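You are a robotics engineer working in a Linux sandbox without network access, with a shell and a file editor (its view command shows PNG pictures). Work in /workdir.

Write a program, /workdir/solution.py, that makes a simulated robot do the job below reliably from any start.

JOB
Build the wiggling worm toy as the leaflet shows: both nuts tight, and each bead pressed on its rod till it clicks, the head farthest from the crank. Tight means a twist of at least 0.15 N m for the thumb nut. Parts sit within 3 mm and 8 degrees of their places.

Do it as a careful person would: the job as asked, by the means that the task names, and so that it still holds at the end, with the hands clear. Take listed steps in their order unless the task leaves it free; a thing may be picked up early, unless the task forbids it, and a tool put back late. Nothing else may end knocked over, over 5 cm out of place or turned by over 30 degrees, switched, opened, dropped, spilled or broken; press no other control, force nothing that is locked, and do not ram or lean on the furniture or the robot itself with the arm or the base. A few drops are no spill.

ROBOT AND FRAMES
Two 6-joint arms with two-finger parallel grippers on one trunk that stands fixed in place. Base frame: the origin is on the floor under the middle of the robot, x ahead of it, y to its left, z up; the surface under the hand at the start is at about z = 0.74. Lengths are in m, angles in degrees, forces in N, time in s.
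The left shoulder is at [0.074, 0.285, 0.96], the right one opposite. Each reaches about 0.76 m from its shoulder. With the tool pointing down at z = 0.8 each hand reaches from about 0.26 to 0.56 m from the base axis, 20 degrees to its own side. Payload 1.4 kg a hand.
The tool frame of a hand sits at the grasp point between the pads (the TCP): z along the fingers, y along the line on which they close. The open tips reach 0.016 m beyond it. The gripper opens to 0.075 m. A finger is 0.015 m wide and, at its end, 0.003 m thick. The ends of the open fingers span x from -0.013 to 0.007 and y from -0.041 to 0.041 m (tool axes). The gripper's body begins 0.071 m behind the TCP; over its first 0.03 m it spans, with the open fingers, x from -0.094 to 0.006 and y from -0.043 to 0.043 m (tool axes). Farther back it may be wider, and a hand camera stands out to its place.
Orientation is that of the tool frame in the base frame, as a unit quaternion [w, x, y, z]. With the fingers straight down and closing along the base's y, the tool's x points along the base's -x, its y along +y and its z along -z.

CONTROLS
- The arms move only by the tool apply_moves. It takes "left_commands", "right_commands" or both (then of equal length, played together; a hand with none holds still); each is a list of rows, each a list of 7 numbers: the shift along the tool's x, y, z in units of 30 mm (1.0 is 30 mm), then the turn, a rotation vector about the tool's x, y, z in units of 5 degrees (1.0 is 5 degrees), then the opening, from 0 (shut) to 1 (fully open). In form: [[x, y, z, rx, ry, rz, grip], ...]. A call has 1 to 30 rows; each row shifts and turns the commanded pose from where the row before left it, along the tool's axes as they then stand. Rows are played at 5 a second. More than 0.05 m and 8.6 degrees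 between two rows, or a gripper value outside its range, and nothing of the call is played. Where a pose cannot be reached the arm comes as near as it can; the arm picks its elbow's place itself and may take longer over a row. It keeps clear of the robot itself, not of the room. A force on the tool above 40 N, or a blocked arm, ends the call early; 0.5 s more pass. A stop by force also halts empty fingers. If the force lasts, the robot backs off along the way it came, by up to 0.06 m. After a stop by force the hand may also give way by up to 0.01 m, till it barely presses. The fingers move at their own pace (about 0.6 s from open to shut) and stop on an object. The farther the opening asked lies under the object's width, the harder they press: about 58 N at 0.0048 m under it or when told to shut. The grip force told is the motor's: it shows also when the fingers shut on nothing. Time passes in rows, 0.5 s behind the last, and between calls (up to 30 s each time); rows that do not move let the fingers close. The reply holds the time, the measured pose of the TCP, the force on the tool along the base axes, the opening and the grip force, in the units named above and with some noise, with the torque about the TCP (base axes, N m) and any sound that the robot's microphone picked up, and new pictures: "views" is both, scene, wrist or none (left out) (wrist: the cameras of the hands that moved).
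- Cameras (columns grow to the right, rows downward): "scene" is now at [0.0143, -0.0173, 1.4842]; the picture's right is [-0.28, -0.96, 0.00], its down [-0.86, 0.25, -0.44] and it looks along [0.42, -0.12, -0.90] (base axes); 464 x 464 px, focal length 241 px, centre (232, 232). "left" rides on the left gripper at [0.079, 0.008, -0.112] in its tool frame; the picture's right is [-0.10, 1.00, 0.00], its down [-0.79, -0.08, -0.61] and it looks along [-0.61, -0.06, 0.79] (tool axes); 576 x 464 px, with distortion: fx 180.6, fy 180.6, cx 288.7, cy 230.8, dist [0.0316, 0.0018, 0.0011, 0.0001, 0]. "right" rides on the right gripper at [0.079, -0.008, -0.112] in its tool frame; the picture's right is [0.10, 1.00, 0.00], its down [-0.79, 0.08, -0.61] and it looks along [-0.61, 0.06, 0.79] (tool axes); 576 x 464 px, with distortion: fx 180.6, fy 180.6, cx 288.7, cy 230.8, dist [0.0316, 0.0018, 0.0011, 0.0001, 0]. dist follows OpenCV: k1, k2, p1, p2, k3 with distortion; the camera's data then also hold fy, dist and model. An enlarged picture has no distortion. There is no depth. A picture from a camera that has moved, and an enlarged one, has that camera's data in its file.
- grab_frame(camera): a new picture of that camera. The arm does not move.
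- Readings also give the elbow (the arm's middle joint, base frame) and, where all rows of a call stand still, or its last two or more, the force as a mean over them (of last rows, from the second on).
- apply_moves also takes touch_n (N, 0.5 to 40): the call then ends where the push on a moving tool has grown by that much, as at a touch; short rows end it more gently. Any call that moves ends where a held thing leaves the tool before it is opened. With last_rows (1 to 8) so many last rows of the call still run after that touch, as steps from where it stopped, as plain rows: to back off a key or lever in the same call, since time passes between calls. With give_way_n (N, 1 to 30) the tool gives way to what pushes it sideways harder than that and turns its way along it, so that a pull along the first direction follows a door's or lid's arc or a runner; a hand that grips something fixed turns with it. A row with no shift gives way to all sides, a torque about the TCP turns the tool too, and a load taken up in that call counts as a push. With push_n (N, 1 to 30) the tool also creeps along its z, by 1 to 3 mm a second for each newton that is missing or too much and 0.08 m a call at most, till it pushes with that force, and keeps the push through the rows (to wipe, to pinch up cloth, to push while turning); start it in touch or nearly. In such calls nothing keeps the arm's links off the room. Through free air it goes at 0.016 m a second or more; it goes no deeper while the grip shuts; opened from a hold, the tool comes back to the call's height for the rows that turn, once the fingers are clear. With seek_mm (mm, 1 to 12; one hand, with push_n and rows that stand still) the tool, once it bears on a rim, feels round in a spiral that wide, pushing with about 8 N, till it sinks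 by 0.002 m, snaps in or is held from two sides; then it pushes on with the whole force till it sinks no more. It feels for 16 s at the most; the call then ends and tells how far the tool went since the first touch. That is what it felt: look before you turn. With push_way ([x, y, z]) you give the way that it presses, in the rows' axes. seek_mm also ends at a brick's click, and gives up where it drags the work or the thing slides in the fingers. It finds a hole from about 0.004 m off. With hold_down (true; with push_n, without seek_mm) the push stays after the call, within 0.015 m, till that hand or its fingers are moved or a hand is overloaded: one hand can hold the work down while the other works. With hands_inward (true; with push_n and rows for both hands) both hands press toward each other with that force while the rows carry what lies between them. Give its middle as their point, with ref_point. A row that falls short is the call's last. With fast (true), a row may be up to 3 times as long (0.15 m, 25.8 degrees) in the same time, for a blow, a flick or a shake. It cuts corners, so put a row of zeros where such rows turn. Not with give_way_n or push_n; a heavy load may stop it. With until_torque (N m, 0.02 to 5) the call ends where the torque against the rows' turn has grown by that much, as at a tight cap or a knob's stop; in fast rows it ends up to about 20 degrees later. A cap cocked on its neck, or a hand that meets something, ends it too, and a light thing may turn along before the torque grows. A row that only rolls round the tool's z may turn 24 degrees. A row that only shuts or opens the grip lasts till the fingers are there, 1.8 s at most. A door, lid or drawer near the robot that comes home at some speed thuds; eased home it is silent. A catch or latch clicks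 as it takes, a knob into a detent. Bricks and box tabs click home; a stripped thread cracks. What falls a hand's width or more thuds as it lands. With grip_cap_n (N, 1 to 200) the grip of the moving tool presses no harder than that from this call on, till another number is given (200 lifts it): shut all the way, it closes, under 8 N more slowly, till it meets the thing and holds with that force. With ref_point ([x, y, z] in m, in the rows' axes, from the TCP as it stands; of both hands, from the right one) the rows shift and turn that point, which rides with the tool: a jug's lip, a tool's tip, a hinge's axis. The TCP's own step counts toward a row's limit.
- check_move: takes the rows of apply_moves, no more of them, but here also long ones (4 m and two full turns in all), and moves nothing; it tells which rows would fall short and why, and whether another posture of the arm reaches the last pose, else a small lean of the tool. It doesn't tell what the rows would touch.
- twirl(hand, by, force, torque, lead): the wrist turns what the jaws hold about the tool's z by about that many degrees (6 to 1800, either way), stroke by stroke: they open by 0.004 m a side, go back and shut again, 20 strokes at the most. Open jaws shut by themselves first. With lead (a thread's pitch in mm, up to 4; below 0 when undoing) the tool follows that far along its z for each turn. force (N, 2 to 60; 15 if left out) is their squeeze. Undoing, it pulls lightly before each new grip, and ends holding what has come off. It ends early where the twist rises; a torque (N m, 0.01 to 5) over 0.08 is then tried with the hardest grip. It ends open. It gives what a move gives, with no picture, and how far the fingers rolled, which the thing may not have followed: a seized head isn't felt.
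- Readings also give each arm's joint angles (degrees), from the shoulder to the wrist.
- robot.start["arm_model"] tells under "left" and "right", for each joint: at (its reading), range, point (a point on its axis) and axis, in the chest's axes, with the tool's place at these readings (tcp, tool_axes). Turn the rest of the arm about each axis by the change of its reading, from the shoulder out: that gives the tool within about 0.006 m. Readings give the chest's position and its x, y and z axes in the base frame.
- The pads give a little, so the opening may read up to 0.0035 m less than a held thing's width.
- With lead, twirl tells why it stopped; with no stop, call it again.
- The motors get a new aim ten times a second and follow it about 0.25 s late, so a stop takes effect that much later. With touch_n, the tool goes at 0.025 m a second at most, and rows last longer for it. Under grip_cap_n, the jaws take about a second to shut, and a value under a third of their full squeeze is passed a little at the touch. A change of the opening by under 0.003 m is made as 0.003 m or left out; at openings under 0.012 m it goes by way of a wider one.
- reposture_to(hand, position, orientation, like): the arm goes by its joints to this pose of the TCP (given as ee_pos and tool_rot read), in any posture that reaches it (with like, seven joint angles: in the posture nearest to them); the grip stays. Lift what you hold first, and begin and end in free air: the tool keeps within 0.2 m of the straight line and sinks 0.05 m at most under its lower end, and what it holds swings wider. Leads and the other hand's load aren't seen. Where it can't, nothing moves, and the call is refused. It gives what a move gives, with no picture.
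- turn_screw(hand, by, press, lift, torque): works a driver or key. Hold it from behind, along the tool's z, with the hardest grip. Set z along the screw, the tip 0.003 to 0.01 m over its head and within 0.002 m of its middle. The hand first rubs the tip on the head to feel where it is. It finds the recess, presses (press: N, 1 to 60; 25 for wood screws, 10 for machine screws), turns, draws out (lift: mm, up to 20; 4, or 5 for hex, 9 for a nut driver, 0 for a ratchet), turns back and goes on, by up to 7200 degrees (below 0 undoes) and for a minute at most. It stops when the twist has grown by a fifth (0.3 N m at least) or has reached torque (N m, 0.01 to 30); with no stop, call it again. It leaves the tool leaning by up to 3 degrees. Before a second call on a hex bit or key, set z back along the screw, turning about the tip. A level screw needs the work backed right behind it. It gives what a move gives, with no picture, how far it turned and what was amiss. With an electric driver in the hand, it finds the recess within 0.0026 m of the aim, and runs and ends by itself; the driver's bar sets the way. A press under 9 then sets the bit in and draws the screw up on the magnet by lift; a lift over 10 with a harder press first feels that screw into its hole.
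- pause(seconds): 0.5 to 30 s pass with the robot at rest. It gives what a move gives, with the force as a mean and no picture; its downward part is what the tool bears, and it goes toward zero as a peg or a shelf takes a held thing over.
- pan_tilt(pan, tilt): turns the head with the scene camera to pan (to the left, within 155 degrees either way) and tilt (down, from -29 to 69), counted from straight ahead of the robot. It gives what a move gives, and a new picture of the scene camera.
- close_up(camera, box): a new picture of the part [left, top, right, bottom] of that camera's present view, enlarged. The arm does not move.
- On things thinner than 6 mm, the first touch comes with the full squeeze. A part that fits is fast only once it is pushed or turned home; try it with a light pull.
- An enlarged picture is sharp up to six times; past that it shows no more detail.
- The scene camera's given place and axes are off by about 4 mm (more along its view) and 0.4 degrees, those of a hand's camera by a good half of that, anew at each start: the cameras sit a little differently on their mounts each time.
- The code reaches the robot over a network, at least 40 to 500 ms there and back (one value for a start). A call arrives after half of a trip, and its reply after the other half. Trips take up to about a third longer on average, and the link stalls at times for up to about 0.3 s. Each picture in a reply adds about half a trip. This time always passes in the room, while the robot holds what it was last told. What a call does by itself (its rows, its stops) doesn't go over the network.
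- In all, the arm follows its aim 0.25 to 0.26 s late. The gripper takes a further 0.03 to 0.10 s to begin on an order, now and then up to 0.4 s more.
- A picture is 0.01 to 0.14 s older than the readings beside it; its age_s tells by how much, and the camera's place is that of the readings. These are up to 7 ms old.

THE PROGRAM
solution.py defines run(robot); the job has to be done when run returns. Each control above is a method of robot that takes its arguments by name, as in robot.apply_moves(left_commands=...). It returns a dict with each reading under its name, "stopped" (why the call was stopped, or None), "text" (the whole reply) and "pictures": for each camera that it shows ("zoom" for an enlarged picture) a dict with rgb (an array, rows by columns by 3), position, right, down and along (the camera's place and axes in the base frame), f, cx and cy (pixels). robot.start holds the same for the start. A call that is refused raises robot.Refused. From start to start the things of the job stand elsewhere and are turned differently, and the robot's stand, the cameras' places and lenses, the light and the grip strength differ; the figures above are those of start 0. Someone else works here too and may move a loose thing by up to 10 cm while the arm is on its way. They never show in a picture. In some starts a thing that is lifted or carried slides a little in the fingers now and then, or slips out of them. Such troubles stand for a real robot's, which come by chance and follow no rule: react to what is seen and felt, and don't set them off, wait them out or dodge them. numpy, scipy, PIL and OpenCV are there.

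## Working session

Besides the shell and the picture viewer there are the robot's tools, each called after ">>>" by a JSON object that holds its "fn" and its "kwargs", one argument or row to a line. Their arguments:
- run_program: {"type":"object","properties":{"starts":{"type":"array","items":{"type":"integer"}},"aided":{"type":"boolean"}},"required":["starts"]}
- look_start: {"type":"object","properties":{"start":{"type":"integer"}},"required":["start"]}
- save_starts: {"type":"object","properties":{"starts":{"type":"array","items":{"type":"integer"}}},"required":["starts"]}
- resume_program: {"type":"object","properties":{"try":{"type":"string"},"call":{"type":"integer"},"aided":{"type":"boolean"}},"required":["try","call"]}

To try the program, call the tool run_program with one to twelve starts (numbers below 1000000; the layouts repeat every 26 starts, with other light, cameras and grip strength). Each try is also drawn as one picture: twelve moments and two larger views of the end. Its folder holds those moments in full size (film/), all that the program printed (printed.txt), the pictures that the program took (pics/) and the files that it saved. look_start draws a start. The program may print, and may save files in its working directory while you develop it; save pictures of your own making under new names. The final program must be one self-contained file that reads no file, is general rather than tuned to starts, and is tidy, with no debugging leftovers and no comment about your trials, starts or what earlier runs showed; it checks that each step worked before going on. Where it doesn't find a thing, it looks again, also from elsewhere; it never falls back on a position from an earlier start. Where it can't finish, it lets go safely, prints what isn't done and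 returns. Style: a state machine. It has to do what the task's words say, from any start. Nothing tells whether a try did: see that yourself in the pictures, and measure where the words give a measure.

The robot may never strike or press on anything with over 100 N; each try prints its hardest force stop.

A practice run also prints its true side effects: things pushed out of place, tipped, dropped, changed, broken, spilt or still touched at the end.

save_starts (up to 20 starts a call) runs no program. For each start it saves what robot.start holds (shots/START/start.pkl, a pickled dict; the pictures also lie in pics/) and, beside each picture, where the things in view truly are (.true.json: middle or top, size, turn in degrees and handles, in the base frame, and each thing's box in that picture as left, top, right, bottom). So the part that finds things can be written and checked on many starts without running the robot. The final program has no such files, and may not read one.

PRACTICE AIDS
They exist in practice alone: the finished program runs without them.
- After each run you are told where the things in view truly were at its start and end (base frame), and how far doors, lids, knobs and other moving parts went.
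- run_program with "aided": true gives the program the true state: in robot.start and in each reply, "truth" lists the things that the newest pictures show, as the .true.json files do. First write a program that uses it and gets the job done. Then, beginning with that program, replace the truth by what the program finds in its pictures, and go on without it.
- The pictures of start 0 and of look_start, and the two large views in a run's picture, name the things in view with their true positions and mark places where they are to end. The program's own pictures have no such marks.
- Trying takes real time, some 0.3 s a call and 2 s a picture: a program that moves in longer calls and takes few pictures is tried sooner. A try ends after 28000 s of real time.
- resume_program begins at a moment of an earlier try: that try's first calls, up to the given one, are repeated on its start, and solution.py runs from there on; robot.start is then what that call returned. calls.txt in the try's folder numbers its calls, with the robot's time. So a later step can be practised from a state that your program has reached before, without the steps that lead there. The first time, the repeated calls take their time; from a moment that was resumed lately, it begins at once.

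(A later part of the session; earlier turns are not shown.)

```bash
cd /workdir && sed -n 1,400p src/job.py
```

```text
# ---------------------------------------------------------------- the job
NAMES = {"card": "grass card", "bar": "guide bar", "nut": "thumb nut {}", "rod": "push rod {}",
         "grey": "grey bead on rod {}", "blue": "blue bead on rod {}", "head": "head on rod {}"}
# The points of a part that have to meet their holes, slots or pins.
KEYS = {"card": [mm(0, 118, 0), mm(0, -118, 0)], "bar": [vec(0, y, -BAR_HALF[2]) for y in STUD_Y],
        "nut": [-NUT_HALF * EZ], "rod": [-ROD_HALF * EZ], **{kind: [-BEAD_FLAT * EZ] for kind in BEADS}}
ZOOM = {"card": 0.12, "bar": 0.12, "nut": 0.06, "rod": 0.12, **{kind: 0.06 for kind in BEADS}}
PROUD = {"card": 0.0, "bar": 0.0, "nut": 0.006, "rod": 0.0, **{kind: 0.001 for kind in BEADS}}  # before it is fastened
SOCKETS = {"card": HOLDER[1][2] - CARD_START[2], "rod": RACK[1][2]}  # how deep they stand in the holder and the rack
OFFSETS = 0.001 * np.array([0 * EX, 0 * EX, -EX, 0 * EX, EX, EY, -EY])
NOOKS = np.array([mm(x, y, 0) for x in (-140, 75) for y in (-440, -260, -80, 100, 290)] + [mm(200, -330, 0)])
MOST_TRIES, MOST_TROUBLES = 24, 30
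BEARING = 9.0  # N with which a hand keeps the toy from turning along with a nut
SWAY = 0.003  # how far a bead may be from its place

State = enum.Enum("State", "SURVEY CALIBRATE CHOOSE SEARCH EXAMINE APPROACH TAKE INSERT SET_DOWN RELEASE "
                           "SCREW TIGHTEN PRESS INSPECT ALIGN FACE STRAIGHTEN RECOVER GIVE_UP DONE")


class Fitting:
    """The way of a held part down into a seat. seat() gives its pose there and how far above that it first touches."""

    def __init__(self, arm, seat, goal):
        self.arm, self.seat, self.kind, self.tilts = arm, seat, arm.held.kind, [3, -6, 9, -12, 6]
        home, self.entry = seat()
        self.spin = Pose(home.R.T @ goal.R)
        self.keys = self.spin.inv() @ np.array(KEYS[self.kind])

    def goal(self):
        return self.seat()[0] @ self.spin

    def above(self, height, shift=0 * EZ, yaw=0.0):
        """Pose of the hand that holds the part so high above its first touch."""
        return self.goal().turned(turn(EZ, yaw)).shifted((self.entry + height) * EZ + shift) @ self.arm.in_hand.inv()

    def misses(self):
        return self.arm.load @ self.keys - self.goal() @ self.keys

    def depth(self):
        return max(self.entry - self.misses()[:, 2].max() - 0.001, 0)

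    def is_in(self, within):
        log("   miss", *self.misses() * 1e3, "entry", self.entry * 1e3)  # DEV
        return self.misses()[:, 2].max() < PROUD[self.kind] + within

    def feel_in(self, offset):
        """Sets the part down lightly, rubs it toward its hole whenever it doesn't sink, and follows it down."""
        arm, points = self.arm, self.arm.in_hand @ self.keys
        lead, yaw = offset + 0.0005 * unit((arm.chain.base - arm.tool.p) * (1, 1, 0)), 0.0
        arm.settle(self.above(0.003, lead), 0.002, points, 1)
        arm.look()
        arm.settle(self.above(0.003, lead), 0.0009, points, 3)
        log("   hover", *self.misses() * 1e3)  # DEV
        arm.move(self.above(-0.004, lead), 0.015, free=False)
        rubs, reached = 2 if self.kind in BEADS else 6, 0.0
        while not self.is_in(0.0012):
            misses, depth = self.misses(), self.depth()
            height = max(-0.004 - min(4 * depth, depth + 0.014), PROUD[self.kind] - self.entry - 0.003)
            if depth > reached + 0.001:
                lead, offset, yaw, rubs, reached = 0 * EZ, 0 * EZ, 0.0, max(rubs, 4), depth
                arm.move(self.above(height), 0.025, free=False)
                continue
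            if rubs == 0:
                break
            lead = np.clip(lead - 0.8 * (misses.mean(0) - offset), -0.004, 0.004) * (1, 1, 0)
            if len(misses) > 1:
                yaw = np.clip(yaw - 0.8 * heading(arm.load @ self.goal().inv()), -1.5, 1.5)
            ways = [lead + 0.002 * R[:, 0] for R in ROUND[::4]] + [lead]
            arm.follow([arm.angles(self.above(height, way, yaw)) for way in ways], free=False)
            rubs -= 1
            if rubs % 2:
                arm.look()
        return self.is_in(0.005)

    def lay(self):
        """Sets the part down on level ground. Tells whether it has got there."""
        self.arm.settle(self.above(0.004), 0.0015, tries=2)
        self.arm.look()
        self.arm.move(self.above(-0.002), 0.015, free=False)
        log("   down", *self.misses() * 1e3)  # DEV
        return self.misses()[:, 2].mean() < 0.005

    def withdraw(self):
        """Draws the part straight up. A rod that was wedged is held aslant, and is tried at another slant next."""
        arm, depth = self.arm, self.depth()
        arm.move(arm.tool.shifted((depth + STAND_OFF[self.kind]) * EZ), 0.04)
        if self.kind == "rod" and 0.002 < depth < 0.018 and self.tilts:
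            arm.in_hand = arm.in_hand.turned(turn(EY, self.tilts.pop(0)), arm.in_hand @ self.keys[0])


class Job:
    """The state machine. Each state has a method of its name, which gives the next state."""

    def __init__(self, robot):
        self.arms = [Arm(robot, side) for side in ("left", "right")]
        self.head, self.bench = Head(robot, self.arms), None
        self.todo, self.tries, self.flaws = list(STEPS), collections.Counter(), []
        self.arm, self.part, self.plan, self.stroke = self.arms[0], None, None, None
        self.gaze, self.leaning, self.sways = 0.0, [], collections.defaultdict(float)
        self.troubles = (Slipped, Hindered, robot.Refused, np.linalg.LinAlgError)

    def run(self, state=State.SURVEY):
        while state is not State.DONE:
            state = dev_hook(self, state)  # DEV
            try:
                state = getattr(self, state.name.lower())()
            except self.troubles as trouble:
                print(f"{state.name.lower()}: {trouble}")
                log("TROUBLE", repr(trouble))  # DEV
                state = State.DONE if state is State.GIVE_UP else State.RECOVER

    # ---- helpers
    def room(self, *without, margin=0.0):
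        return self.bench.room(self.arm.held, *without, margin=margin) if self.bench else Room()

    def try_again(self, what, most):
        self.tries[what] += 1
        return self.tries[what] <= most

    def step_done(self):
        self.todo.pop(0)
        self.bench.leeway = 0.0
        return State.CHOOSE

    def park(self, *arms):
        for arm in arms:
            if arm.tool.gap(arm.rest)[0] > 0.03:
                arm.travel(self.room(), arm.rest)

    def use(self, arm):
        self.park(*(other for other in self.arms if other is not arm))
        self.arm = arm

    def view_from(self, point, tools, costs):
        """Brings an open hand to the best of some poses to see a point from. Tells whether it can get to one."""
        costs = costs + 8 * self.bench.hidden_share(point, tools @ self.arm.mount.p)
        for _ in range(3):
            arm, tool = best_pose(self.arms, self.room(margin=0.007), tools, costs, 0.056, 0.02)
            if arm is None:
                break
            self.use(arm)
            if arm.route(self.room(), tool) is not None:
                arm.travel(self.room(), tool, 0.056)
                return True
            costs = np.where(np.linalg.norm(tools.R - tool.R, axis=(1, 2)) < 0.6, np.inf, costs)
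        return False

    def view_place(self, kind, place):
        point = self.bench.home(kind, place)[0].p * (1, 1, 0) + (MAT_Z + 0.14) * EZ
        return self.view_from(point, *all_round(point + mm(-30, 0, 40), 25))

    def toy_view(self):
        view = self.head.zoom(self.bench.toy @ mm(0, 0, 70), 0.35)
        self.head.follow_mat(view)
        return view

    def watch_toy(self):
        """Views from the working hand and from the head, by which the hand and the toy are followed."""
        views = [self.toy_view(), self.arm.look()][::-1]
        if self.arm.held:
            self.arm.held.pose = self.arm.load
        if not self.bench.track_toy(views):
            raise Hindered("the toy isn't seen where it was")
        return views

    def measure_load(self, views):
        """Measures how the held part sits in the fingers. Tells whether the views show it well enough.
        It takes the views of two cameras to tell that it has slid far."""
        arm, bench, part = self.arm, self.bench, self.arm.held
        long, two_cameras = part.kind in ("card", "bar"), len(views) > 1
        views = views + [arm.zoom(arm.tool @ PAD if long else arm.load.p, ZOOM[part.kind])]
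        part.pose = arm.load
        tilt = (1, 3, 1) if long else (1, 1, 0) if part.kind == "rod" else (1, 3, 4)
        in_pads = dict(axes=hanging(arm.tool.R[:, 1]), pivot=arm.tool @ PAD if long else None)
        fit = bench.fit(views, part.kind, arm.load, FINE, mm(1.3, 0.7, 1.2), tilt, **in_pads)
        first = slid = fit  # DEV
        if two_cameras:
            guesses = [arm.load]
            if fit.share < 0.7:
                guesses += bench.seek(views, part.kind, arm.load, mm(11, 1, 20 if long else 14), (0, 15, 0), **in_pads)
            slid = max((bench.fit(views, part.kind, guess, reaches, mm(6, 1, 6), (1, 8, 2), **in_pads)
                        for guess, reaches in zip(guesses, (WIDE, FINE, FINE))), key=lambda f: f.share)
            fit = slid if slid.share > max(fit.share + 0.08, 0.5) and slid.count > fit.count + 7 else fit
        log("   in hand", first.x[:3] * 1e3, np.degrees(first.x[3:6]) if len(first.x) > 4 else "", (arm.load.inv() @ slid.pose).p * 1e3, first.share, first.count, slid.share)  # DEV
        dbg("hand_" + part.kind, views, fit, pose=fit.pose, tool=arm.tool, toy=self.bench.toy, before=arm.load)  # DEV
        if fit.share < (0.5 if long else 0.35):
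            return False
        part.pose, arm.in_hand = fit.pose, arm.tool.inv() @ fit.pose
        return True

    def let_go(self):
        """Opens the fingers a little and lifts them off the part."""
        arm = self.arm
        if arm.held:
            arm.held.pose, arm.held = arm.load, None
        arm.grip(min(arm.width + 0.008, JAWS))
        arm.move(backed(arm.tool, LIFT), 0.05)

    def still_lies(self, views):
        """Whether the chosen part lies where it was seen. If it is gone, it is looked for round about.
        Where the hand can't see it from above, it gets one try by feel before that."""
        bench, part, before = self.bench, self.part, self.part.pose
        if not bench.confirm(views, part):
            views = [views[0], self.head.zoom(before.p, 0.34)]
            if not bench.confirm(views[1:], part):
                hidden = not any(bench.shows(view, part) for view in views)
                if hidden and not part.bad_grips:
                    return True
                bench.parts.remove(part)
                bench.update(views[:1], [part.kind], before.p, 0.13)
                bench.empty_spots += [before.p] * (part.kind in ROUND_KINDS and not hidden)
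                return False
        return before.gap(part.pose)[0] < 0.008 and angle(before.R[:, 2], part.pose.R[:, 2]) < 8

    def sits(self, part):
        """Looks at a fitted part, and tells whether it is at its place."""
        bench, views = self.bench, self.watch_toy()
        if part.kind not in ("card", "bar"):
            views.append(self.arm.zoom(part.pose.p + 0.02 * (part.kind == "rod") * EZ, ZOOM[part.kind]))
        return bench.confirm(views, part) and bench.is_home(part, PROUD[part.kind])

    def arrived(self, kind, place):
        """Looks whether a part has got to its place, and notes it there if so."""
        bench = self.bench
        part = Part(kind, bench.home(kind, place)[0].shifted(PROUD[kind] * EZ), place)
        if not self.sits(part):
            return False
        if kind == "bar":
            part.pose = bench.home(kind, place)[0]
        bench.parts.append(part)
        self.part = part
        return True

    # ---- finding the work
    def survey(self):
        """Finds the toy's frame, the mat's grid and the parts from the head."""
        head = self.head
        self.park(*self.arms)
        for pan, tilt in ((0, 57), (-15, 62), (15, 62), (0, 45), (-35, 50), (35, 50)):
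            head.turn(pan, tilt)
            along = head.pose.R[:, 2]
            whole = head.zoom(head.pose.p + along * (MAT_Z - head.pose.p[2]) / along[2], 0.9)
            toy = rough_toy(whole)
            if toy is None:
                continue
            views = [head.zoom(toy @ vec(x, y, 0), 0.36) for x in (-0.11, 0.1) for y in (-0.3, -0.06, 0.18)]
            mat = head.locate(views, find_mat(views, toy.p))
            toy = mat and rough_toy(head.place(whole))
            fit = toy and Bench(toy).fit(views, "frame", toy, np.r_[mm(10, 8), ROUGH], mm(10, 10, 0), (0, 0, 3))
            if fit and fit.share > 0.3:
                break
        else:
            raise Hindered("the toy's frame is nowhere to be seen")
        self.bench = Bench(fit.pose)
        for arm in self.arms:
            arm.mat = mat
        self.bench.update(views, NAMES)
        for part in self.bench.parts:
            part.maybe_tipped &= bool(self.bench.floor_under(part.pose.p, 0.003) < MAT_Z)
        log("site", fit.pose.p * 1e3, heading(fit.pose), fit.share, self.bench.missing())  # DEV
        dbg("survey", views, toy=fit.pose, pts=[p.pose.p for p in self.bench.parts])  # DEV
        return State.CALIBRATE

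    def calibrate(self):
        """Lets each hand see the mat from a few poses, to learn how its readings are off."""
        for arm in self.arms:
            sign = arm.chain.sign
            for farthest, y, z, yaw, pitch in ((-75, -170, 200, 0, 15), (-75, -30, 150, 20, 35), (60, -70, 150, 80, 25),
                                               (-75, -100, 150, 60, 25), (-75, -60, 190, 40, 10), (-30, -120, 170, 25, 25)):
                if not arm.is_calibrated:
                    tools = self.bench.site @ stacked(Pose(tool_axes(sign * yaw, pitch), mm(x, sign * y, z))
                                                      for x in range(farthest, -76, -15))
                    self.use(arm)
                    arm.travel(self.room(), tools[np.argmin(np.maximum(arm.strain(tools), 1.0))])
                    if arm.fingers_seen < 0.6:
                        arm.find_fingers()
                    arm.look(self.bench.by_frame)
            if not arm.is_calibrated:
                raise Hindered(f"the {arm.side} hand doesn't see the mat or its fingers")
        return State.SEARCH if self.bench.missing() else State.CHOOSE

    def choose(self):
        """Picks the next step, the part for it and the grip."""
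        if not self.todo:
            return State.INSPECT
        arms, bench, (kind, place) = self.arms, self.bench, self.todo[0]
        if not self.try_again((kind, place), MOST_TRIES):
            return State.GIVE_UP
        if self.part and self.part not in bench.parts and self.part.kind in bench.missing():
            return State.SEARCH
        self.part, loose = bench.fitted(kind, place), bench.loose(kind)
        if self.part:
            return State.SCREW if kind == "nut" else State.PRESS if kind in BEADS else self.step_done()
        plans = {part: best_plan(arms, bench, part, place) for part in loose if bench.is_ready(part)}
        if kind in ROUND_KINDS and not any(plans.values()):
            plans = {part: best_rest(arms, bench, part, place) for part in loose if not part.maybe_tipped}
        if any(plans.values()):
            self.part, self.plan = min((pair for pair in plans.items() if pair[1]), key=lambda pair: pair[1].cost)
            return State.APPROACH
        self.part = next((part for part in loose if part.maybe_tipped), None)
        return State.EXAMINE if self.part else State.SEARCH

    def search(self):
        """Looks for missing parts: at the next step's place, from the head, then with the hands, first where
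        one was last seen. If none is missing but none can be taken, it lets the hands come closer to things,
        and in the end looks for the loose ones anew."""
        bench, (kind, place) = self.bench, self.todo[0]
        if not self.try_again(("search", kind, place), 8):
            return State.GIVE_UP
        near, self.part = self.part.pose.p if self.part else bench.site @ NOOKS[1], None
        if not bench.missing():
            bench.leeway = min(bench.leeway + 0.0007, 0.004)
            if bench.leeway < 0.0025:
                return State.CHOOSE
            bench.parts = [part for part in bench.parts if part.place is not None or part.kind not in ROUND_KINDS + (kind,)]
        elif kind in bench.missing() and self.tries["insert", kind, place] and not bench.fitted(kind, place):
            if self.view_place(kind, place) and self.arrived(kind, place):
                return State.CHOOSE
        self.park(*self.arms)
        bench.track_toy([self.toy_view()])
        views = [self.head.zoom(bench.site @ vec(x, y, 0), 0.34) for x in (-0.11, 0.12) for y in (-0.42, -0.2, 0.02, 0.24)]
        bench.update(views, bench.missing())
        dbg("search", views, toy=bench.toy, pts=[p.pose.p for p in bench.parts])  # DEV
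        aside = 40 * OFFSETS[self.tries["search", kind, place] % len(OFFSETS)]
        spots = [vec(*near[:2], MAT_Z) + aside, *bench.site @ (NOOKS + aside)]
        while spots and bench.missing():
            near = spots.pop(int(np.argmin([norm(spot - near) for spot in spots])))
            if self.view_from(near, *all_round(near + 0.16 * EZ, 10)):
                view = self.arm.look()
                bench.update([view], bench.missing())
                dbg("sweep", view, toy=bench.toy, pts=[p.pose.p for p in bench.parts])  # DEV
        if bench.missing():
            bench.empty_spots.clear()
        log("   missing", bench.missing())  # DEV
        return State.CHOOSE

    def examine(self):
        """Looks at a bead from several sides till its hole shows, or its low middle tells that it stands on its flat."""
        bench, bead = self.bench, self.part
        tools, costs = all_round(bead.pose.p + 0.01 * EZ, 36, mm(-22, 0, 44))
        eyes = tools @ self.arm.mount.p - bead.pose.p
        eyes /= np.linalg.norm(eyes, axis=1, keepdims=True)
        expected = [-bead.pose.R[:, 2]] * 200 if bead.pose.R[2, 2] < 0.7 else []
        unseen, close, spots, pose, height = np.vstack([spread_ways(450)[160:]] + expected), [], [], None, BEAD_FLAT
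        for _ in range(4):
            news = np.sum(eyes @ unseen.T > 0.35, 1)
            if not self.view_from(bead.pose.p, tools, np.where(news > 5, 0.3 * costs - 5 * news / (news.max() + 1), np.inf)):
                break
            views = [self.arm.look(), self.arm.zoom(bead.pose.p, ZOOM[bead.kind])]
            fit = bench.fit(views[1:], bead.kind, bead.pose, WIDE, 0.004)
            if fit.share < 0.42 and not self.still_lies(views):
                return State.CHOOSE
            dbg("examine", views[1], fit, pose=fit.pose, toy=bench.toy)  # DEV
            pose, unseen = pose_by_hole(views[1], fit.pose.p), unseen[~shown(views[1], bead.pose.p, unseen, 0.35)]
            spots.append(darkest_spot(views[1], fit.pose.p))
            if views[0].located:
                close.append(views[1])
            if len(close) > 1:
                fit = bench.fit(close, bead.kind, fit.pose, WIDE, 0.004)
                bead.pose, height = fit.pose if fit.share > 0.55 else bead.pose, fit.pose.p[2] - bench.floor_under(fit.pose.p)
            if pose or height < BEAD_FLAT:
                break
        if pose is None and height > BEAD_FLAT + 0.0003 and bench.is_level(bead.pose.p):
            pose = Pose(swing(-EZ, max(spots + [(0.18, unseen.sum(0) - EZ)], key=lambda spot: spot[0])[1]))
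        bead.pose, bead.maybe_tipped = Pose(pose and pose.R, bead.pose.p), False
        log("   tilt", angle(bead.pose.R[:, 2], EZ), "unseen", len(unseen), "height", height * 1e3, truth_near(bead.pose.p))  # DEV
        return State.CHOOSE

    # ---- fitting a part
    def gape(self):
        """The opening that just clears the chosen part. The card may stand aslant between the fingers."""
        ends = self.plan.tool.inv() @ self.part.pose @ np.outer([HOLDER[1][2], CARD_HEIGHT], EZ)
        return self.plan.width + 2 * np.abs(ends[:, 1]).max() * (self.part.kind == "card")

    def approach(self):
        """Brings the open hand over the part and checks that it still lies there, with nothing new beside it."""
        plan, part, bench = self.plan, self.part, self.bench
        self.use(plan.arm)
        log("   plan", plan.arm.side, plan.cost, "at", bench.toy.inv() @ part.pose.p * 1e3, plan.arm.angles(plan.tool).round(), "pitch", np.degrees(np.arcsin(-plan.tool.R[2, :2])), "" if plan.is_home else (bench.site.inv() @ plan.goal.p * 1e3, round(angle(plan.goal.R[:, 2], EZ))))  # DEV
        above, wide = backed(plan.tool, LIFT), min(self.gape() + 0.026, JAWS)
        roomy = self.arm.clearance(self.room(), stacked([above]), wide)[0] > 0.005
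        self.arm.travel(self.room(), above, wide if roomy else self.gape() + 0.012)
        views, before, known = [self.arm.look(), self.arm.zoom(plan.tool @ PAD, ZOOM[part.kind])], part.pose, len(bench.parts)
        if not self.still_lies(views):
            return State.CHOOSE
        tipped = part.kind in BEADS and pose_by_hole(views[1], part.pose.p)
        bench.update(views[:1], ROUND_KINDS, plan.tool.p, 0.07)
        if len(bench.parts) > known or (tipped and angle(tipped.R[:, 2], before.R[:, 2]) > 8):
            part.pose = tipped or part.pose
            return State.CHOOSE
        moved = Pose(None, part.pose.p - before.p) if part.kind == "card" else part.pose @ before.inv()
        self.plan = plan._replace(tool=moved @ plan.tool)
        return State.TAKE

    def take(self):
        """Grips the part and lifts it."""
        arm, plan, part, is_card = self.arm, self.plan, self.part, self.part.kind == "card"
        arm.opening = self.gape() + 0.012
```

```bash
cd /workdir && sed -n 400,765p src/job.py
```

```text
        arm.opening = self.gape() + 0.012
        arm.settle(backed(plan.tool, 0.02), 0.002, tries=2)
        arm.move(backed(plan.tool, 0.004), 0.04)
        view = arm.look()
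        if part.kind in ("card", "bar") and not self.still_lies([view]):
            arm.move(backed(plan.tool, LIFT))
            return State.CHOOSE
        if arm.settle(plan.tool, 0.001, tries=3) > (0.006 if is_card else 0.003):
            arm.move(backed(plan.tool, LIFT))
            raise Hindered("something is in the fingers' way")
        arm.grip(0)
        for rise in mm(4, 2, 2, 0):
            if is_card and arm.width > 1.1 * plan.width:
                log("   binds", arm.width * 1e3, (arm.tool.p - plan.tool.p) * 1e3)  # DEV
                arm.send([arm.aim.shifted(rise * EZ)] * 10)  # helps a card that binds to ride up
        log("   gripped", arm.width * 1e3, (arm.tool.p - plan.tool.p) * 1e3, arm.reply[arm.side + "_gripper_force"])  # DEV
        if not 0.9 * plan.width - 0.0017 < arm.width < 1.1 * plan.width + 0.0003:
            raise Hindered("the fingers don't hold the part as they should")
        in_hand = arm.tool.inv() @ plan.tool @ plan.in_hand
        arm.held, arm.in_hand = part, Pose(plan.in_hand.R, in_hand.p * (1, 0, 1))
        top = backed(arm.tool if is_card else plan.tool, LIFT)
        arm.move(top, 0.025 if is_card else 0.04, free=not is_card)
        for pull in (2, 3, 4, 6, 8, 10):
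            if is_card and top.p[2] - arm.tool.p[2] > 0.6 * LIFT:
                arm.push([arm.tool] * 4, -pull)  # a straight pull frees a card that is wedged
                log("   pull", pull, (arm.tool.p - plan.tool.p) * 1e3, arm.force)  # DEV
                arm.move(top, 0.025, free=False)
        self.measure_load([arm.look()] + [self.toy_view() for _ in range(is_card)])
        return State.INSERT if plan.is_home else State.SET_DOWN

    def insert(self):
        """Carries the part to its place and feels it in."""
        arm, bench, (kind, place) = self.arm, self.bench, self.todo[0]
        self.tries["insert", kind, place] += 1
        as_held = Grips(stacked([arm.tool]), stacked([arm.in_hand]), self.plan.width, vec(0))
        plan = best_way_home(arm, self.room(), bench, self.part, place, as_held) or self.plan
        fitting = Fitting(arm, lambda: bench.home(kind, place, last_bit(kind, arm.in_hand)), plan.goal)
        rod = bench.fitted("rod", place) if kind in BEADS else None
        afar = [self.head.zoom(rod.pose.p, 0.2)] if rod else []
        arm.travel(self.room(), fitting.above(STAND_OFF[kind]))
        arm.sounds = ""
        for offset in OFFSETS:
            views = self.watch_toy()
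            self.measure_load(views)
            if rod:
                bench.confirm((afar or views[1:]) + [views[0], arm.zoom(rod.pose @ (0.03 * EZ), 0.09)], rod)
            afar = []
            if fitting.feel_in(offset) and self.measure_load(self.watch_toy()):
                if fitting.is_in(0.003) and np.abs(fitting.misses()[:, :2]).max() < (0.008 if rod else 0.005):
                    return State.RELEASE
            fitting.withdraw()
        raise Hindered("the part doesn't go in")

    def release(self):
        """Lets go of the part and sees whether it sits at its place."""
        self.let_go()
        self.bench.parts.remove(self.part)
        if not self.arrived(*self.todo[0]):
            raise Hindered("the part isn't seen at its place")
        return self.step_done() if self.part.kind in BEADS and self.arm.heard_snap else State.CHOOSE

    def set_down(self):
        """Lays the part where the plan has it. The card and a rod go back into what they stood in."""
        arm, part, there = self.arm, self.part, self.plan.goal
        fitting = Fitting(arm, lambda: (there, SOCKETS.get(part.kind, 0.0)), there)
        arm.travel(self.room(), backed(there @ arm.in_hand.inv(), LIFT))
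        for offset in 2 * OFFSETS[1:]:
            self.measure_load([arm.look(), self.head.zoom(arm.load.p, 0.34)])
            if fitting.feel_in(offset) if part.kind in SOCKETS else fitting.lay():
                self.let_go()
                part.maybe_tipped, part.bad_grips = part.kind in BEADS, part.bad_grips[-2:]
                part.pose.p[2], self.tries["set down"] = there.p[2], 0
                return State.CHOOSE
            fitting.withdraw()
        raise Hindered("the part can't be set down")

    # ---- fastening it
    def reach_round(self, part, point, width, span):
        """Brings open fingers round a fitted part, at the upper end of a stroke that turns it."""
        self.stroke = best_stroke(self.arms, self.room(part), point, width, span)
        if self.stroke is None:
            raise Hindered("no hand can turn the part")
        log("   stroke", self.stroke.arm.side, self.stroke[1:])  # DEV
        self.use(self.stroke.arm)
        self.arm.travel(self.room(), backed(self.stroke.pose(point, self.stroke.high), LIFT), width)

    def slack(self):
        """How far the nut stands above the bar."""
        return self.part.pose.p[2] - self.bench.home("nut", self.part.place)[0].p[2]

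    def nut_grip(self):
        return self.bench.home("nut", self.part.place)[0].p + (max(self.slack(), 0) + 0.005) * EZ

    def grip_nut(self, force):
        self.arm.grip(0, force)
        if abs(self.arm.width - THICKNESS["nut"]) > 0.0035:
            raise Hindered("the fingers don't hold the nut")

    def screw(self):
        """Runs a nut down its stud with a light grip. Each stroke leads the toy back toward where it stood."""
        bench, nut, width = self.bench, self.part, THICKNESS["nut"] + 0.011
        self.reach_round(nut, self.nut_grip(), width, 120)
        arm, stroke = self.arm, self.stroke
        self.sits(nut)
        arm.move(stroke.pose(self.nut_grip(), stroke.high), 0.04)
        fresh = abs(self.slack() - PROUD["nut"]) < 0.001
        left = 360 * PROUD["nut"] / LEAD - 45 if fresh else 360 * (self.slack() - 0.0007) / LEAD
        for k in range(80):
            end = max(stroke.low, stroke.high - left)
            if stroke.high - end < 20 or self.tries["tighten", nut]:
                return State.TIGHTEN
            back = np.clip(0.2 * (bench.site @ bench.toy.inv() @ nut.pose.p - nut.pose.p), -0.003, 0.003)
            watchful = k % 3 == 0 or norm(back) > 0.001
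            if watchful:
                arm.look()
                arm.settle(stroke.pose(self.nut_grip(), stroke.high), 0.0018, tries=2)
            self.grip_nut(6)
            free = stroke.sweep(self.nut_grip(), stroke.high, end, back, until_torque=0.15)
            arm.grip(width)
            nut.pose = nut.pose.shifted((end - stroke.high) / 360 * LEAD * EZ)
            if watchful or left < 400 or not free:
                self.sits(nut)
            left = np.clip(left - (stroke.high - end), *(360 * (self.slack() + vec(-0.001, 0.0007)) / LEAD))
            log("   stroke left", left, "slack", self.slack() * 1e3, free)  # DEV
            stroke.swing_back(self.nut_grip(), end)
            left = left if free or self.slack() > 0.001 else 0
        raise Hindered("the nut doesn't run down")

    def tighten(self):
        """Turns the nut on with a hard grip, bearing down on it, till the twist is well over what is asked."""
        arm, bench, stroke, twists = self.arm, self.bench, self.stroke, [0.0, 0.0]
        self.tries["tighten", self.part] += 1
        for _ in range(10):
            self.watch_toy()
            arm.settle(stroke.pose(self.nut_grip(), stroke.high))
            self.grip_nut(HARDEST)
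            self.watch_toy()
            yaw, first = stroke.high, heading(bench.toy)
            arm.push([stroke.pose(self.nut_grip(), yaw)] * 4, BEARING)
            while yaw > stroke.low:
                yaw -= 7 if len(twists) > 4 and max(twists[-3:]) < 0.12 else 3
                arm.push([stroke.pose(self.nut_grip(), yaw)], BEARING, wait=5)
                twists.append((arm.moment + np.cross(arm.tool.p - self.nut_grip(), arm.force))[2])
                most = np.mean(sorted(twists)[-2:])
                dragged = not bench.track_toy([self.toy_view()]) or wrap(first - heading(bench.toy)) > 1.0
                log("   twist", yaw, twists[-1], "dragged", wrap(first - heading(bench.toy)), "width", arm.width * 1e3, "hand", heading(arm.tool), arm.force, arm.reply[arm.side + "_gripper_force"], "true", truth_now(arm, self.nut_grip()))  # DEV
                if most > 0.31 or dragged:
                    arm.push([arm.tool] * 4, 0)
                    self.let_go()
                    if self.sits(self.part) and most > 0.26 and self.slack() < 0.0015:
                        bench.tight_nuts.append(self.part)
                        return self.step_done()
                    raise Hindered("the nut isn't tight yet")
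            arm.push([arm.tool] * 4, 0)
            arm.grip(THICKNESS["nut"] + 0.011)
            self.sits(self.part)
            stroke.swing_back(self.nut_grip(), yaw)
        raise Hindered("the nut doesn't get tight")

    def bear_on(self, bead, forces, enough):
        """Bears down on a bead with one force after the other till a test says that it is enough.
        Tells whether the bead is at its place afterwards."""
        arm, tool = best_pose(self.arms, self.room(bead), *presses(bead.pose.p), STRADDLE, 0.02)
        if arm is None:
            raise Hindered("no hand can press the bead")
        self.use(arm)
        log("   press", arm.side, arm.angles(tool).round(), "pitch", np.degrees(np.arcsin(-tool.R[2, :2])))  # DEV
        arm.sounds, before = "", bead.pose.p
        arm.travel(self.room(), tool.shifted(0.015 * EZ), STRADDLE)
        self.sits(bead)
        tool = tool.shifted(bead.pose.p - before)
        arm.settle(tool.shifted(0.003 * EZ), 0.001, [CRADLE], 3)
        arm.move(tool.shifted(-0.001 * EZ), 0.015, free=False)
        lead = 0 * EZ
        for force in forces:
            arm.push([tool.shifted((arm.tool.p - tool.p) * EZ + lead)] * 2, force, CRADLE, 1)
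            off = arm.tool @ CRADLE - tool @ CRADLE
            lead = np.clip(lead - 0.5 * off, -0.003, 0.003) * (1, 1, 0)
            if enough() or norm(off[:2]) > 0.009 or off[2] < -0.018:
                break
        log("   pressed", force, tool.R.T @ off * 1e3, arm.force, arm.width * 1e3, arm.sounds)  # DEV
        arm.push([tool.shifted((arm.tool.p - tool.p) * EZ)] * 4, 0, CRADLE, 1)
        if arm.width > STRADDLE + 0.0025 or tool.p[2] - arm.tool.p[2] > 0.013:
            arm.grip(2 * BEAD_R + 0.008)  # fingers that have slid round the bead would draw its rod out
        arm.move(tool.shifted(0.02 * EZ), 0.04)
        self.bench.track_cams(self.watch_toy())
        return self.sits(bead)

    def press(self):
        """Presses a bead on its rod, harder and harder, till it clicks."""
        bench, bead, rod = self.bench, self.part, self.bench.fitted("rod", self.part.place)
        sits, clicked = self.bear_on(bead, (4, *range(8, 35, 2)), lambda: self.arm.heard_snap), self.arm.heard_snap
        if not (sits or self.view_place(bead.kind, bead.place) and self.sits(bead)):
            bench.parts.remove(bead)
            if not self.sits(rod):
                bench.parts.remove(rod)
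                self.todo.insert(0, ("rod", rod.place))
            raise Hindered("the bead isn't on its rod")
        if not clicked:
            if self.try_again(("press", bead.place), 2):
                raise Hindered("the bead doesn't click")
            self.flaws.append(f"no click was heard from the bead on rod {bead.place + 1}")
        return self.step_done()

    # ---- ending
    def offset(self, part, views):
        """How far a bead sways, nothing for another part that sits, or None if it isn't seen at its place.
        Where the head's views don't show it there, a hand looks."""
        bench = self.bench
        if not (bench.confirm(views, part) and bench.is_home(part)):
            if not (self.view_place(part.kind, part.place) and self.sits(part)):
                return None
            views = [self.arm.zoom(part.pose.p, ZOOM[part.kind])]
        return norm(bench.sway(views, part)) if part.kind in BEADS else 0.0

    def inspect(self):
        """With the hands clear, sees whether the camshaft stands as it did, the head looks ahead and all parts sit."""
        bench, parts = self.bench, [self.bench.fitted(*step) for step in STEPS]
        self.park(*self.arms)
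        views = [self.head.zoom(bench.toy @ mm(0, y, 90), 0.24) for y in (-70, 70)]
        bench.track_toy(views)
        bench.track_cams(views)
        bench.confirm(views, parts[-1])
        face = pose_by_eyes(views[1], parts[-1].pose.p)
        self.gaze = heading(bench.toy.inv() @ face) if face else 180
        log("   inspect phase", bench.phase, "face", self.gaze, "toy", (bench.site.inv() @ bench.toy).p * 1e3, heading(bench.site.inv() @ bench.toy))  # DEV
        dbg("inspect", views, toy=bench.toy, pts=[p.pose.p for p in bench.parts])  # DEV
        if abs(bench.phase) > 12 and self.try_again("align", 8):
            return State.ALIGN
        if abs(self.gaze) > 4.5 and self.try_again("face", 4):
            return State.FACE
        offsets = {part: self.offset(part, views) for part in parts}
        log("   offsets", vec(*(offsets[p] or -0.001 for p in sorted(parts[12:], key=lambda p: p.place))) * 1e3)  # DEV
        limit = (0.78 + 0.01 * self.tries["straighten"]) * SWAY  # leaves room for the measure's error
        self.leaning = sorted((part for part in parts if (offsets[part] or 0) > limit), key=lambda part: part.place)
        if self.leaning and self.try_again("straighten", 20):
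            return State.STRAIGHTEN
        self.park(*self.arms)
        flaws = self.flaws + ["the head isn't seen to look ahead"] * int(abs(self.gaze) > 8)
        flaws += [f"the {NAMES[part.kind].format(part.place + 1)} isn't seen at its place"
                  for part, offset in offsets.items() if offset is None or offset > SWAY]
        print("Not sure to be done: " + "; ".join(flaws) if flaws else "The toy is built.")
        return State.DONE

    def align(self):
        """Turns the camshaft back, where pressing has turned it, by bearing on a bead whose cam stands aside."""
        bench, side = self.bench, np.sign(self.bench.phase)
        sixths = max(int((abs(bench.phase) - 12) // 60), 0)

        def enough():
            bench.track_cams([self.arm.look(), self.toy_view()])
            return wrap(side * bench.phase - 60 * sixths) < 7

        self.bear_on(next(part for part in bench.parts if part.kind in BEADS and part.place == 3 + side * (1 - sixths)),
                     (4, *range(8, 30)), enough)
        return State.INSPECT

    def face(self):
        """Turns the head with its rod, stroke by stroke, till the eyes look ahead."""
        bench, head, width = self.bench, self.bench.fitted("head", 0), 2 * BEAD_R + 0.008
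        self.reach_round(head, head.pose.p, width, 60)
        arm, stroke, span = self.arm, self.stroke, self.stroke.high - self.stroke.low
        for k in range(24):
            views = self.watch_toy() + [arm.zoom(head.pose.p, ZOOM["head"])]
            bench.confirm(views, head)
            face, expected = pose_by_eyes(views[2], head.pose.p), self.gaze
            self.gaze = heading(bench.toy.inv() @ face) if face else expected
            log("   face", bool(face), self.gaze)  # DEV
            if abs(self.gaze) < 2.5:
                break
            sprung_back = np.clip(wrap(self.gaze - expected), -6, 6) if k else 0
            start, end = (stroke.low + stroke.high + np.clip(self.gaze + sprung_back, -span, span) * vec(1, -1)) / 2
            self.gaze += end - start
            arm.move(backed(stroke.pose(head.pose.p, start), LIFT))
            arm.settle(stroke.pose(head.pose.p, start), 0.0012, tries=3)
            arm.grip(0, 15)
            stroke.sweep(head.pose.p, start, end)
            arm.grip(width)
            arm.move(backed(stroke.pose(head.pose.p, end), LIFT))
        return State.INSPECT

    def straighten(self):
        """Swings a leaning rod upright about its hole, by its bead. As the rod falls back within the hole's play,
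        it is swung a little farther: toward its cam's middle, and away from where it has leaned."""
        bench, bead, width = self.bench, self.leaning.pop(0), 2 * BEAD_R + 0.01

        def swung(tool, middle):
            hole = bench.toy @ vec(0, ROD_Y[bead.place], BAR_TOP - BAR_HALF[2])
            beyond = 0.08 * cam_middles(bench.phase)[bead.place, 0] - 0.12 * self.sways[bead]
            return tool.turned(swing(middle - hole, bench.toy.R @ vec(beyond, 0, middle[2] - hole[2])), hole)

        tools, costs = bead_grips(bead.pose.p)
        costs += np.minimum(*(arm.strain(swung(tools, bead.pose.p)) for arm in self.arms))
        arm, tool = best_pose(self.arms, self.room(bead), tools, costs, width, LIFT)
        if arm is None:
            raise Hindered("no hand can grip the bead")
        self.use(arm)
        log("   straighten", bead.place, arm.side, arm.angles(tool).round())  # DEV
        arm.travel(self.room(), backed(tool, LIFT), width)
        views = self.watch_toy()[1:] + [arm.zoom(bead.pose.p, ZOOM[bead.kind])]
        self.sways[bead] = 0.6 * self.sways[bead] + bench.sway(views, bead) @ bench.toy.R[:, 0]
        tool = tool.shifted(bead.pose.p - tool @ PAD)
        arm.move(tool, 0.04)
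        arm.look()
        if arm.settle(tool, 0.0006) < 0.002:
            arm.grip(0, 10)
            held, lead = (arm.tool.inv() @ bead.pose.p) * (1, 0, 1), 0.001 * EZ
            upright = swung(arm.tool, arm.tool @ held)
            arm.move(upright.shifted(lead), 0.006, free=False)
            arm.look()
            for _ in range(2):
                miss = (upright @ held - arm.tool @ held) * (1, 1, 0)
                log("   led", miss * 1e3, np.degrees(rotvec(arm.tool.R @ upright.R.T)), arm.width * 1e3)  # DEV
                if norm(miss) > 0.0007:
                    lead = lead + 0.6 * miss
                    arm.move(upright.shifted(lead), free=False)
            arm.grip(width)
        arm.move(backed(arm.tool, LIFT))
        return State.STRAIGHTEN if self.leaning else State.INSPECT

    def recover(self):
        """After a slip or a hindrance: frees the hand and takes up the work again."""
        arm = self.arm
        if not self.bench or not all(hand.is_calibrated for hand in self.arms):
            return State.SURVEY if self.try_again("survey", 2) else State.GIVE_UP
        if self.plan and self.part:
            self.part.bad_grips.append(self.plan.tool.R)
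        if arm.has_lost_load:
            log("   slipped at", self.bench.toy.inv() @ arm.load.p * 1e3)  # DEV
            arm.held.pose = arm.load
            self.bench.parts.remove(arm.held)
            arm.held = None
            dbg("slipped", [arm.look(), self.toy_view()], toy=self.bench.toy, pose=self.part.pose)  # DEV
        if arm.held and arm.held.kind != "card":
            arm.in_hand = self.plan.in_hand  # any slide is measured anew
        if arm.held and self.plan.is_home and self.try_again(("go on", self.part), 3 if arm.held.kind == "card" else 1):
            return State.INSERT
        if arm.held:
            spot = arm.held.kind in ROUND_KINDS and nearest_rest(arm, self.bench, self.plan.goal.R)
            self.plan = self.plan._replace(goal=spot or self.plan.tool @ self.plan.in_hand, is_home=False)
            return State.SET_DOWN if self.try_again("set down", 4) else State.GIVE_UP
        if not self.try_again("troubles", MOST_TROUBLES):
            return State.GIVE_UP
        if arm.opening == 0:
            self.let_go()
        self.park(*self.arms)
        self.bench.track_toy([self.toy_view()])
        return State.CHOOSE

    def give_up(self):
        """Tells what isn't done, lowers a held part on to what is under it and draws the hands back."""
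        print("Not done:", ", ".join(NAMES[kind].format(place + 1) for kind, place in self.todo) or "the last check")
        arm = self.arm
        if arm.held and not arm.has_lost_load:
            way = stacked(arm.tool.shifted(-drop * EZ) for drop in np.arange(0, 0.4, 0.002))
            arm.move(way[np.argmax(arm.gaps(self.room(), way) < 0.001)], 0.04, free=False)
            self.let_go()
        arm.held = None
        self.park(*self.arms)
        return State.DONE


def run(robot):
    if dev_run(robot):  # DEV
        return  # DEV
    Job(robot).run()
```

```bash
cd /workdir && cat tools/lg tools/l1; grep -n "TROUBLE" runs/047_start271/log.txt runs/047_start263/log.txt runs/047_start272/log.txt | cut -c1-200; cat runs/047_start272/printed.txt | head -50
```

```text
#!/bin/bash
# lg run [grep -v pattern]
grep -vE "${2:- look }" /workdir/runs/$1/log.txt | sed 's/  */ /g; s/\[ /[/g; s/ \]/]/g' | cut -c1-${3:-220}
#!/bin/bash
# l1 run from to [exclude] : compact one-line log
/workdir/tools/lg $1 "${4:- look | miss | toy | hover|stroke left|placed|seen|in hand|twist|find}" ${5:-200} | awk -v a=$2 -v b=$3 '{n=substr($1,2)+0} n>=a&&n<=b' | sed 's/ sw .*//; s/^\[\([0-9]*\) [0-9]*\]/\1/; s/ hand out of reach, approached as far as the arm can//' | awk '{printf "%s; ", $0} END {print ""}'
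runs/047_start271/log.txt:59:[77 115] TROUBLE Slipped('the part has slipped from the fingers')
runs/047_start263/log.txt:414:[538 921] TROUBLE Hindered("the fingers don't hold the nut")
runs/047_start263/log.txt:531:[674 1112] TROUBLE Slipped('the part has slipped from the fingers')
runs/047_start263/log.txt:628:[792 1312] TROUBLE Hindered("the fingers don't hold the part as they should")
runs/047_start272/log.txt:27:[45 81] TROUBLE Hindered("the fingers don't hold the part as they should")
runs/047_start272/log.txt:38:[58 106] TROUBLE Hindered("something is in the fingers' way")
runs/047_start272/log.txt:734:[881 1366] TROUBLE Slipped('the part has slipped from the fingers')
take: the fingers don't hold the part as they should
take: something is in the fingers' way
Not done: push rod 1, grey bead on rod 2, grey bead on rod 4, grey bead on rod 6, grey bead on rod 8, blue bead on rod 3, blue bead on rod 5, blue bead on rod 7, head on rod 1
```

```bash
cd /workdir && tools/l1 047_start271 40 125 " look | toy |placed|seen" 200; echo; tools/l1 047_start263 505 560 " look | toy |placed|seen" 160;
```

```text
40 gripped 2.1 [0.42 -1.12 -0.42] 56.7; 44 in hand [0.9 -0.02 0.94] [0.27 0.18 0.2] [0.14 -0.98 -0.95] 0.79 229 0.79; 44 INSERT ; 48 in hand [0.06 0. -0.37] [-0.31 -0.16 0.] [-0.14 0.01 0.38] 0.874 242 0.874; 50 hover [-0.77 -0.11 23.34] [-0.47 -0.11 23.74]; 51 miss [-0.02 0.56 19.78] [-0.62 0.56 19.75] entry 21.7; 53 miss [-0.41 -0.55 13.74] [-0.13 -0.56 13.57] entry 21.7; 54 miss [-0.2 0.01 -0.01] [0.22 0.01 -0.05] entry 21.7; 54 miss [-0.2 0.01 -0.01] [0.22 0.01 -0.05] entry 21.7; 57 in hand [-0.03 -0.1 0.41] [0.29 0.07 0.1] [0.23 -0. -0.42] 0.904 169 0.898; 57 miss [0. 0.16 -0.68] [0.16 0.16 -0.48] entry 21.7; 57 RELEASE ; 61 CHOOSE [('card', 0)]; 61 CHOOSE [('bar',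 0)]; 61 APPROACH ; 62 plan left 1.328 at [-178.91 81.92 9.39] [54. 25. 129. 13. 74. -42.] pitch [22. -0.18] ; 66 TAKE ; 73 gripped 31.3 [0.33 1.01 -0.09] 57.2; 76 in hand [0.3 -0.03 0.27] [0.03 -0.4 -0.13] [-0.02 0.3 -0.27] 0.871 257 0.871; 76 INSERT ; 77 TEXT stopped in row 7 (left hand): the held thing left the tool; the commanded pose is now the measured one; 77 TROUBLE Slipped('the part has slipped from the fingers'); 77 RECOVER ; 77 slipped at [-119.32 38.99 110.47]; 83 CHOOSE [('bar', 0)]; 83 SEARCH ; 97 missing []; 97 CHOOSE [('bar', 0)]; 97 APPROACH ; 97 plan right 1.146 at [-157.81 69.04 9.28] [59. 26. 125. 5. 83. -20.] pitch [22. 0.37] ; 102 CHOOSE [('bar', 0)]; 102 SEARCH ; 116 missing []; 116 CHOOSE [('bar', 0)]; 116 APPROACH ; 116 plan right 1.224 at [-124.12 -16.35 9.23] [44. 19. 136. 3. 79. -34.] pitch [22. 0.49] ; 120 TAKE ; 

505 stroke left 315.0 slack 1.008 True; 513 stroke left 195.0 slack 0.68 True; 522 stroke left 75.0 slack 0.394 True; 530 stroke left 0.0 slack -0.204 True; 531 TIGHTEN ; 538 TROUBLE Hindered("the fingers don't hold the nut"); 538 RECOVER ; 542 CHOOSE [('nut', 1)]; 542 SCREW ; 542 stroke right (16, -60, 60); 548 TIGHTEN ; 559 twist 57 0.066 dragged -0.069 width 24.7 hand -122.672 [3.16 0.28 9.27] 54.2 true ({'yaw': 84.0, 'tilt': 0}, 2123.0); 
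```

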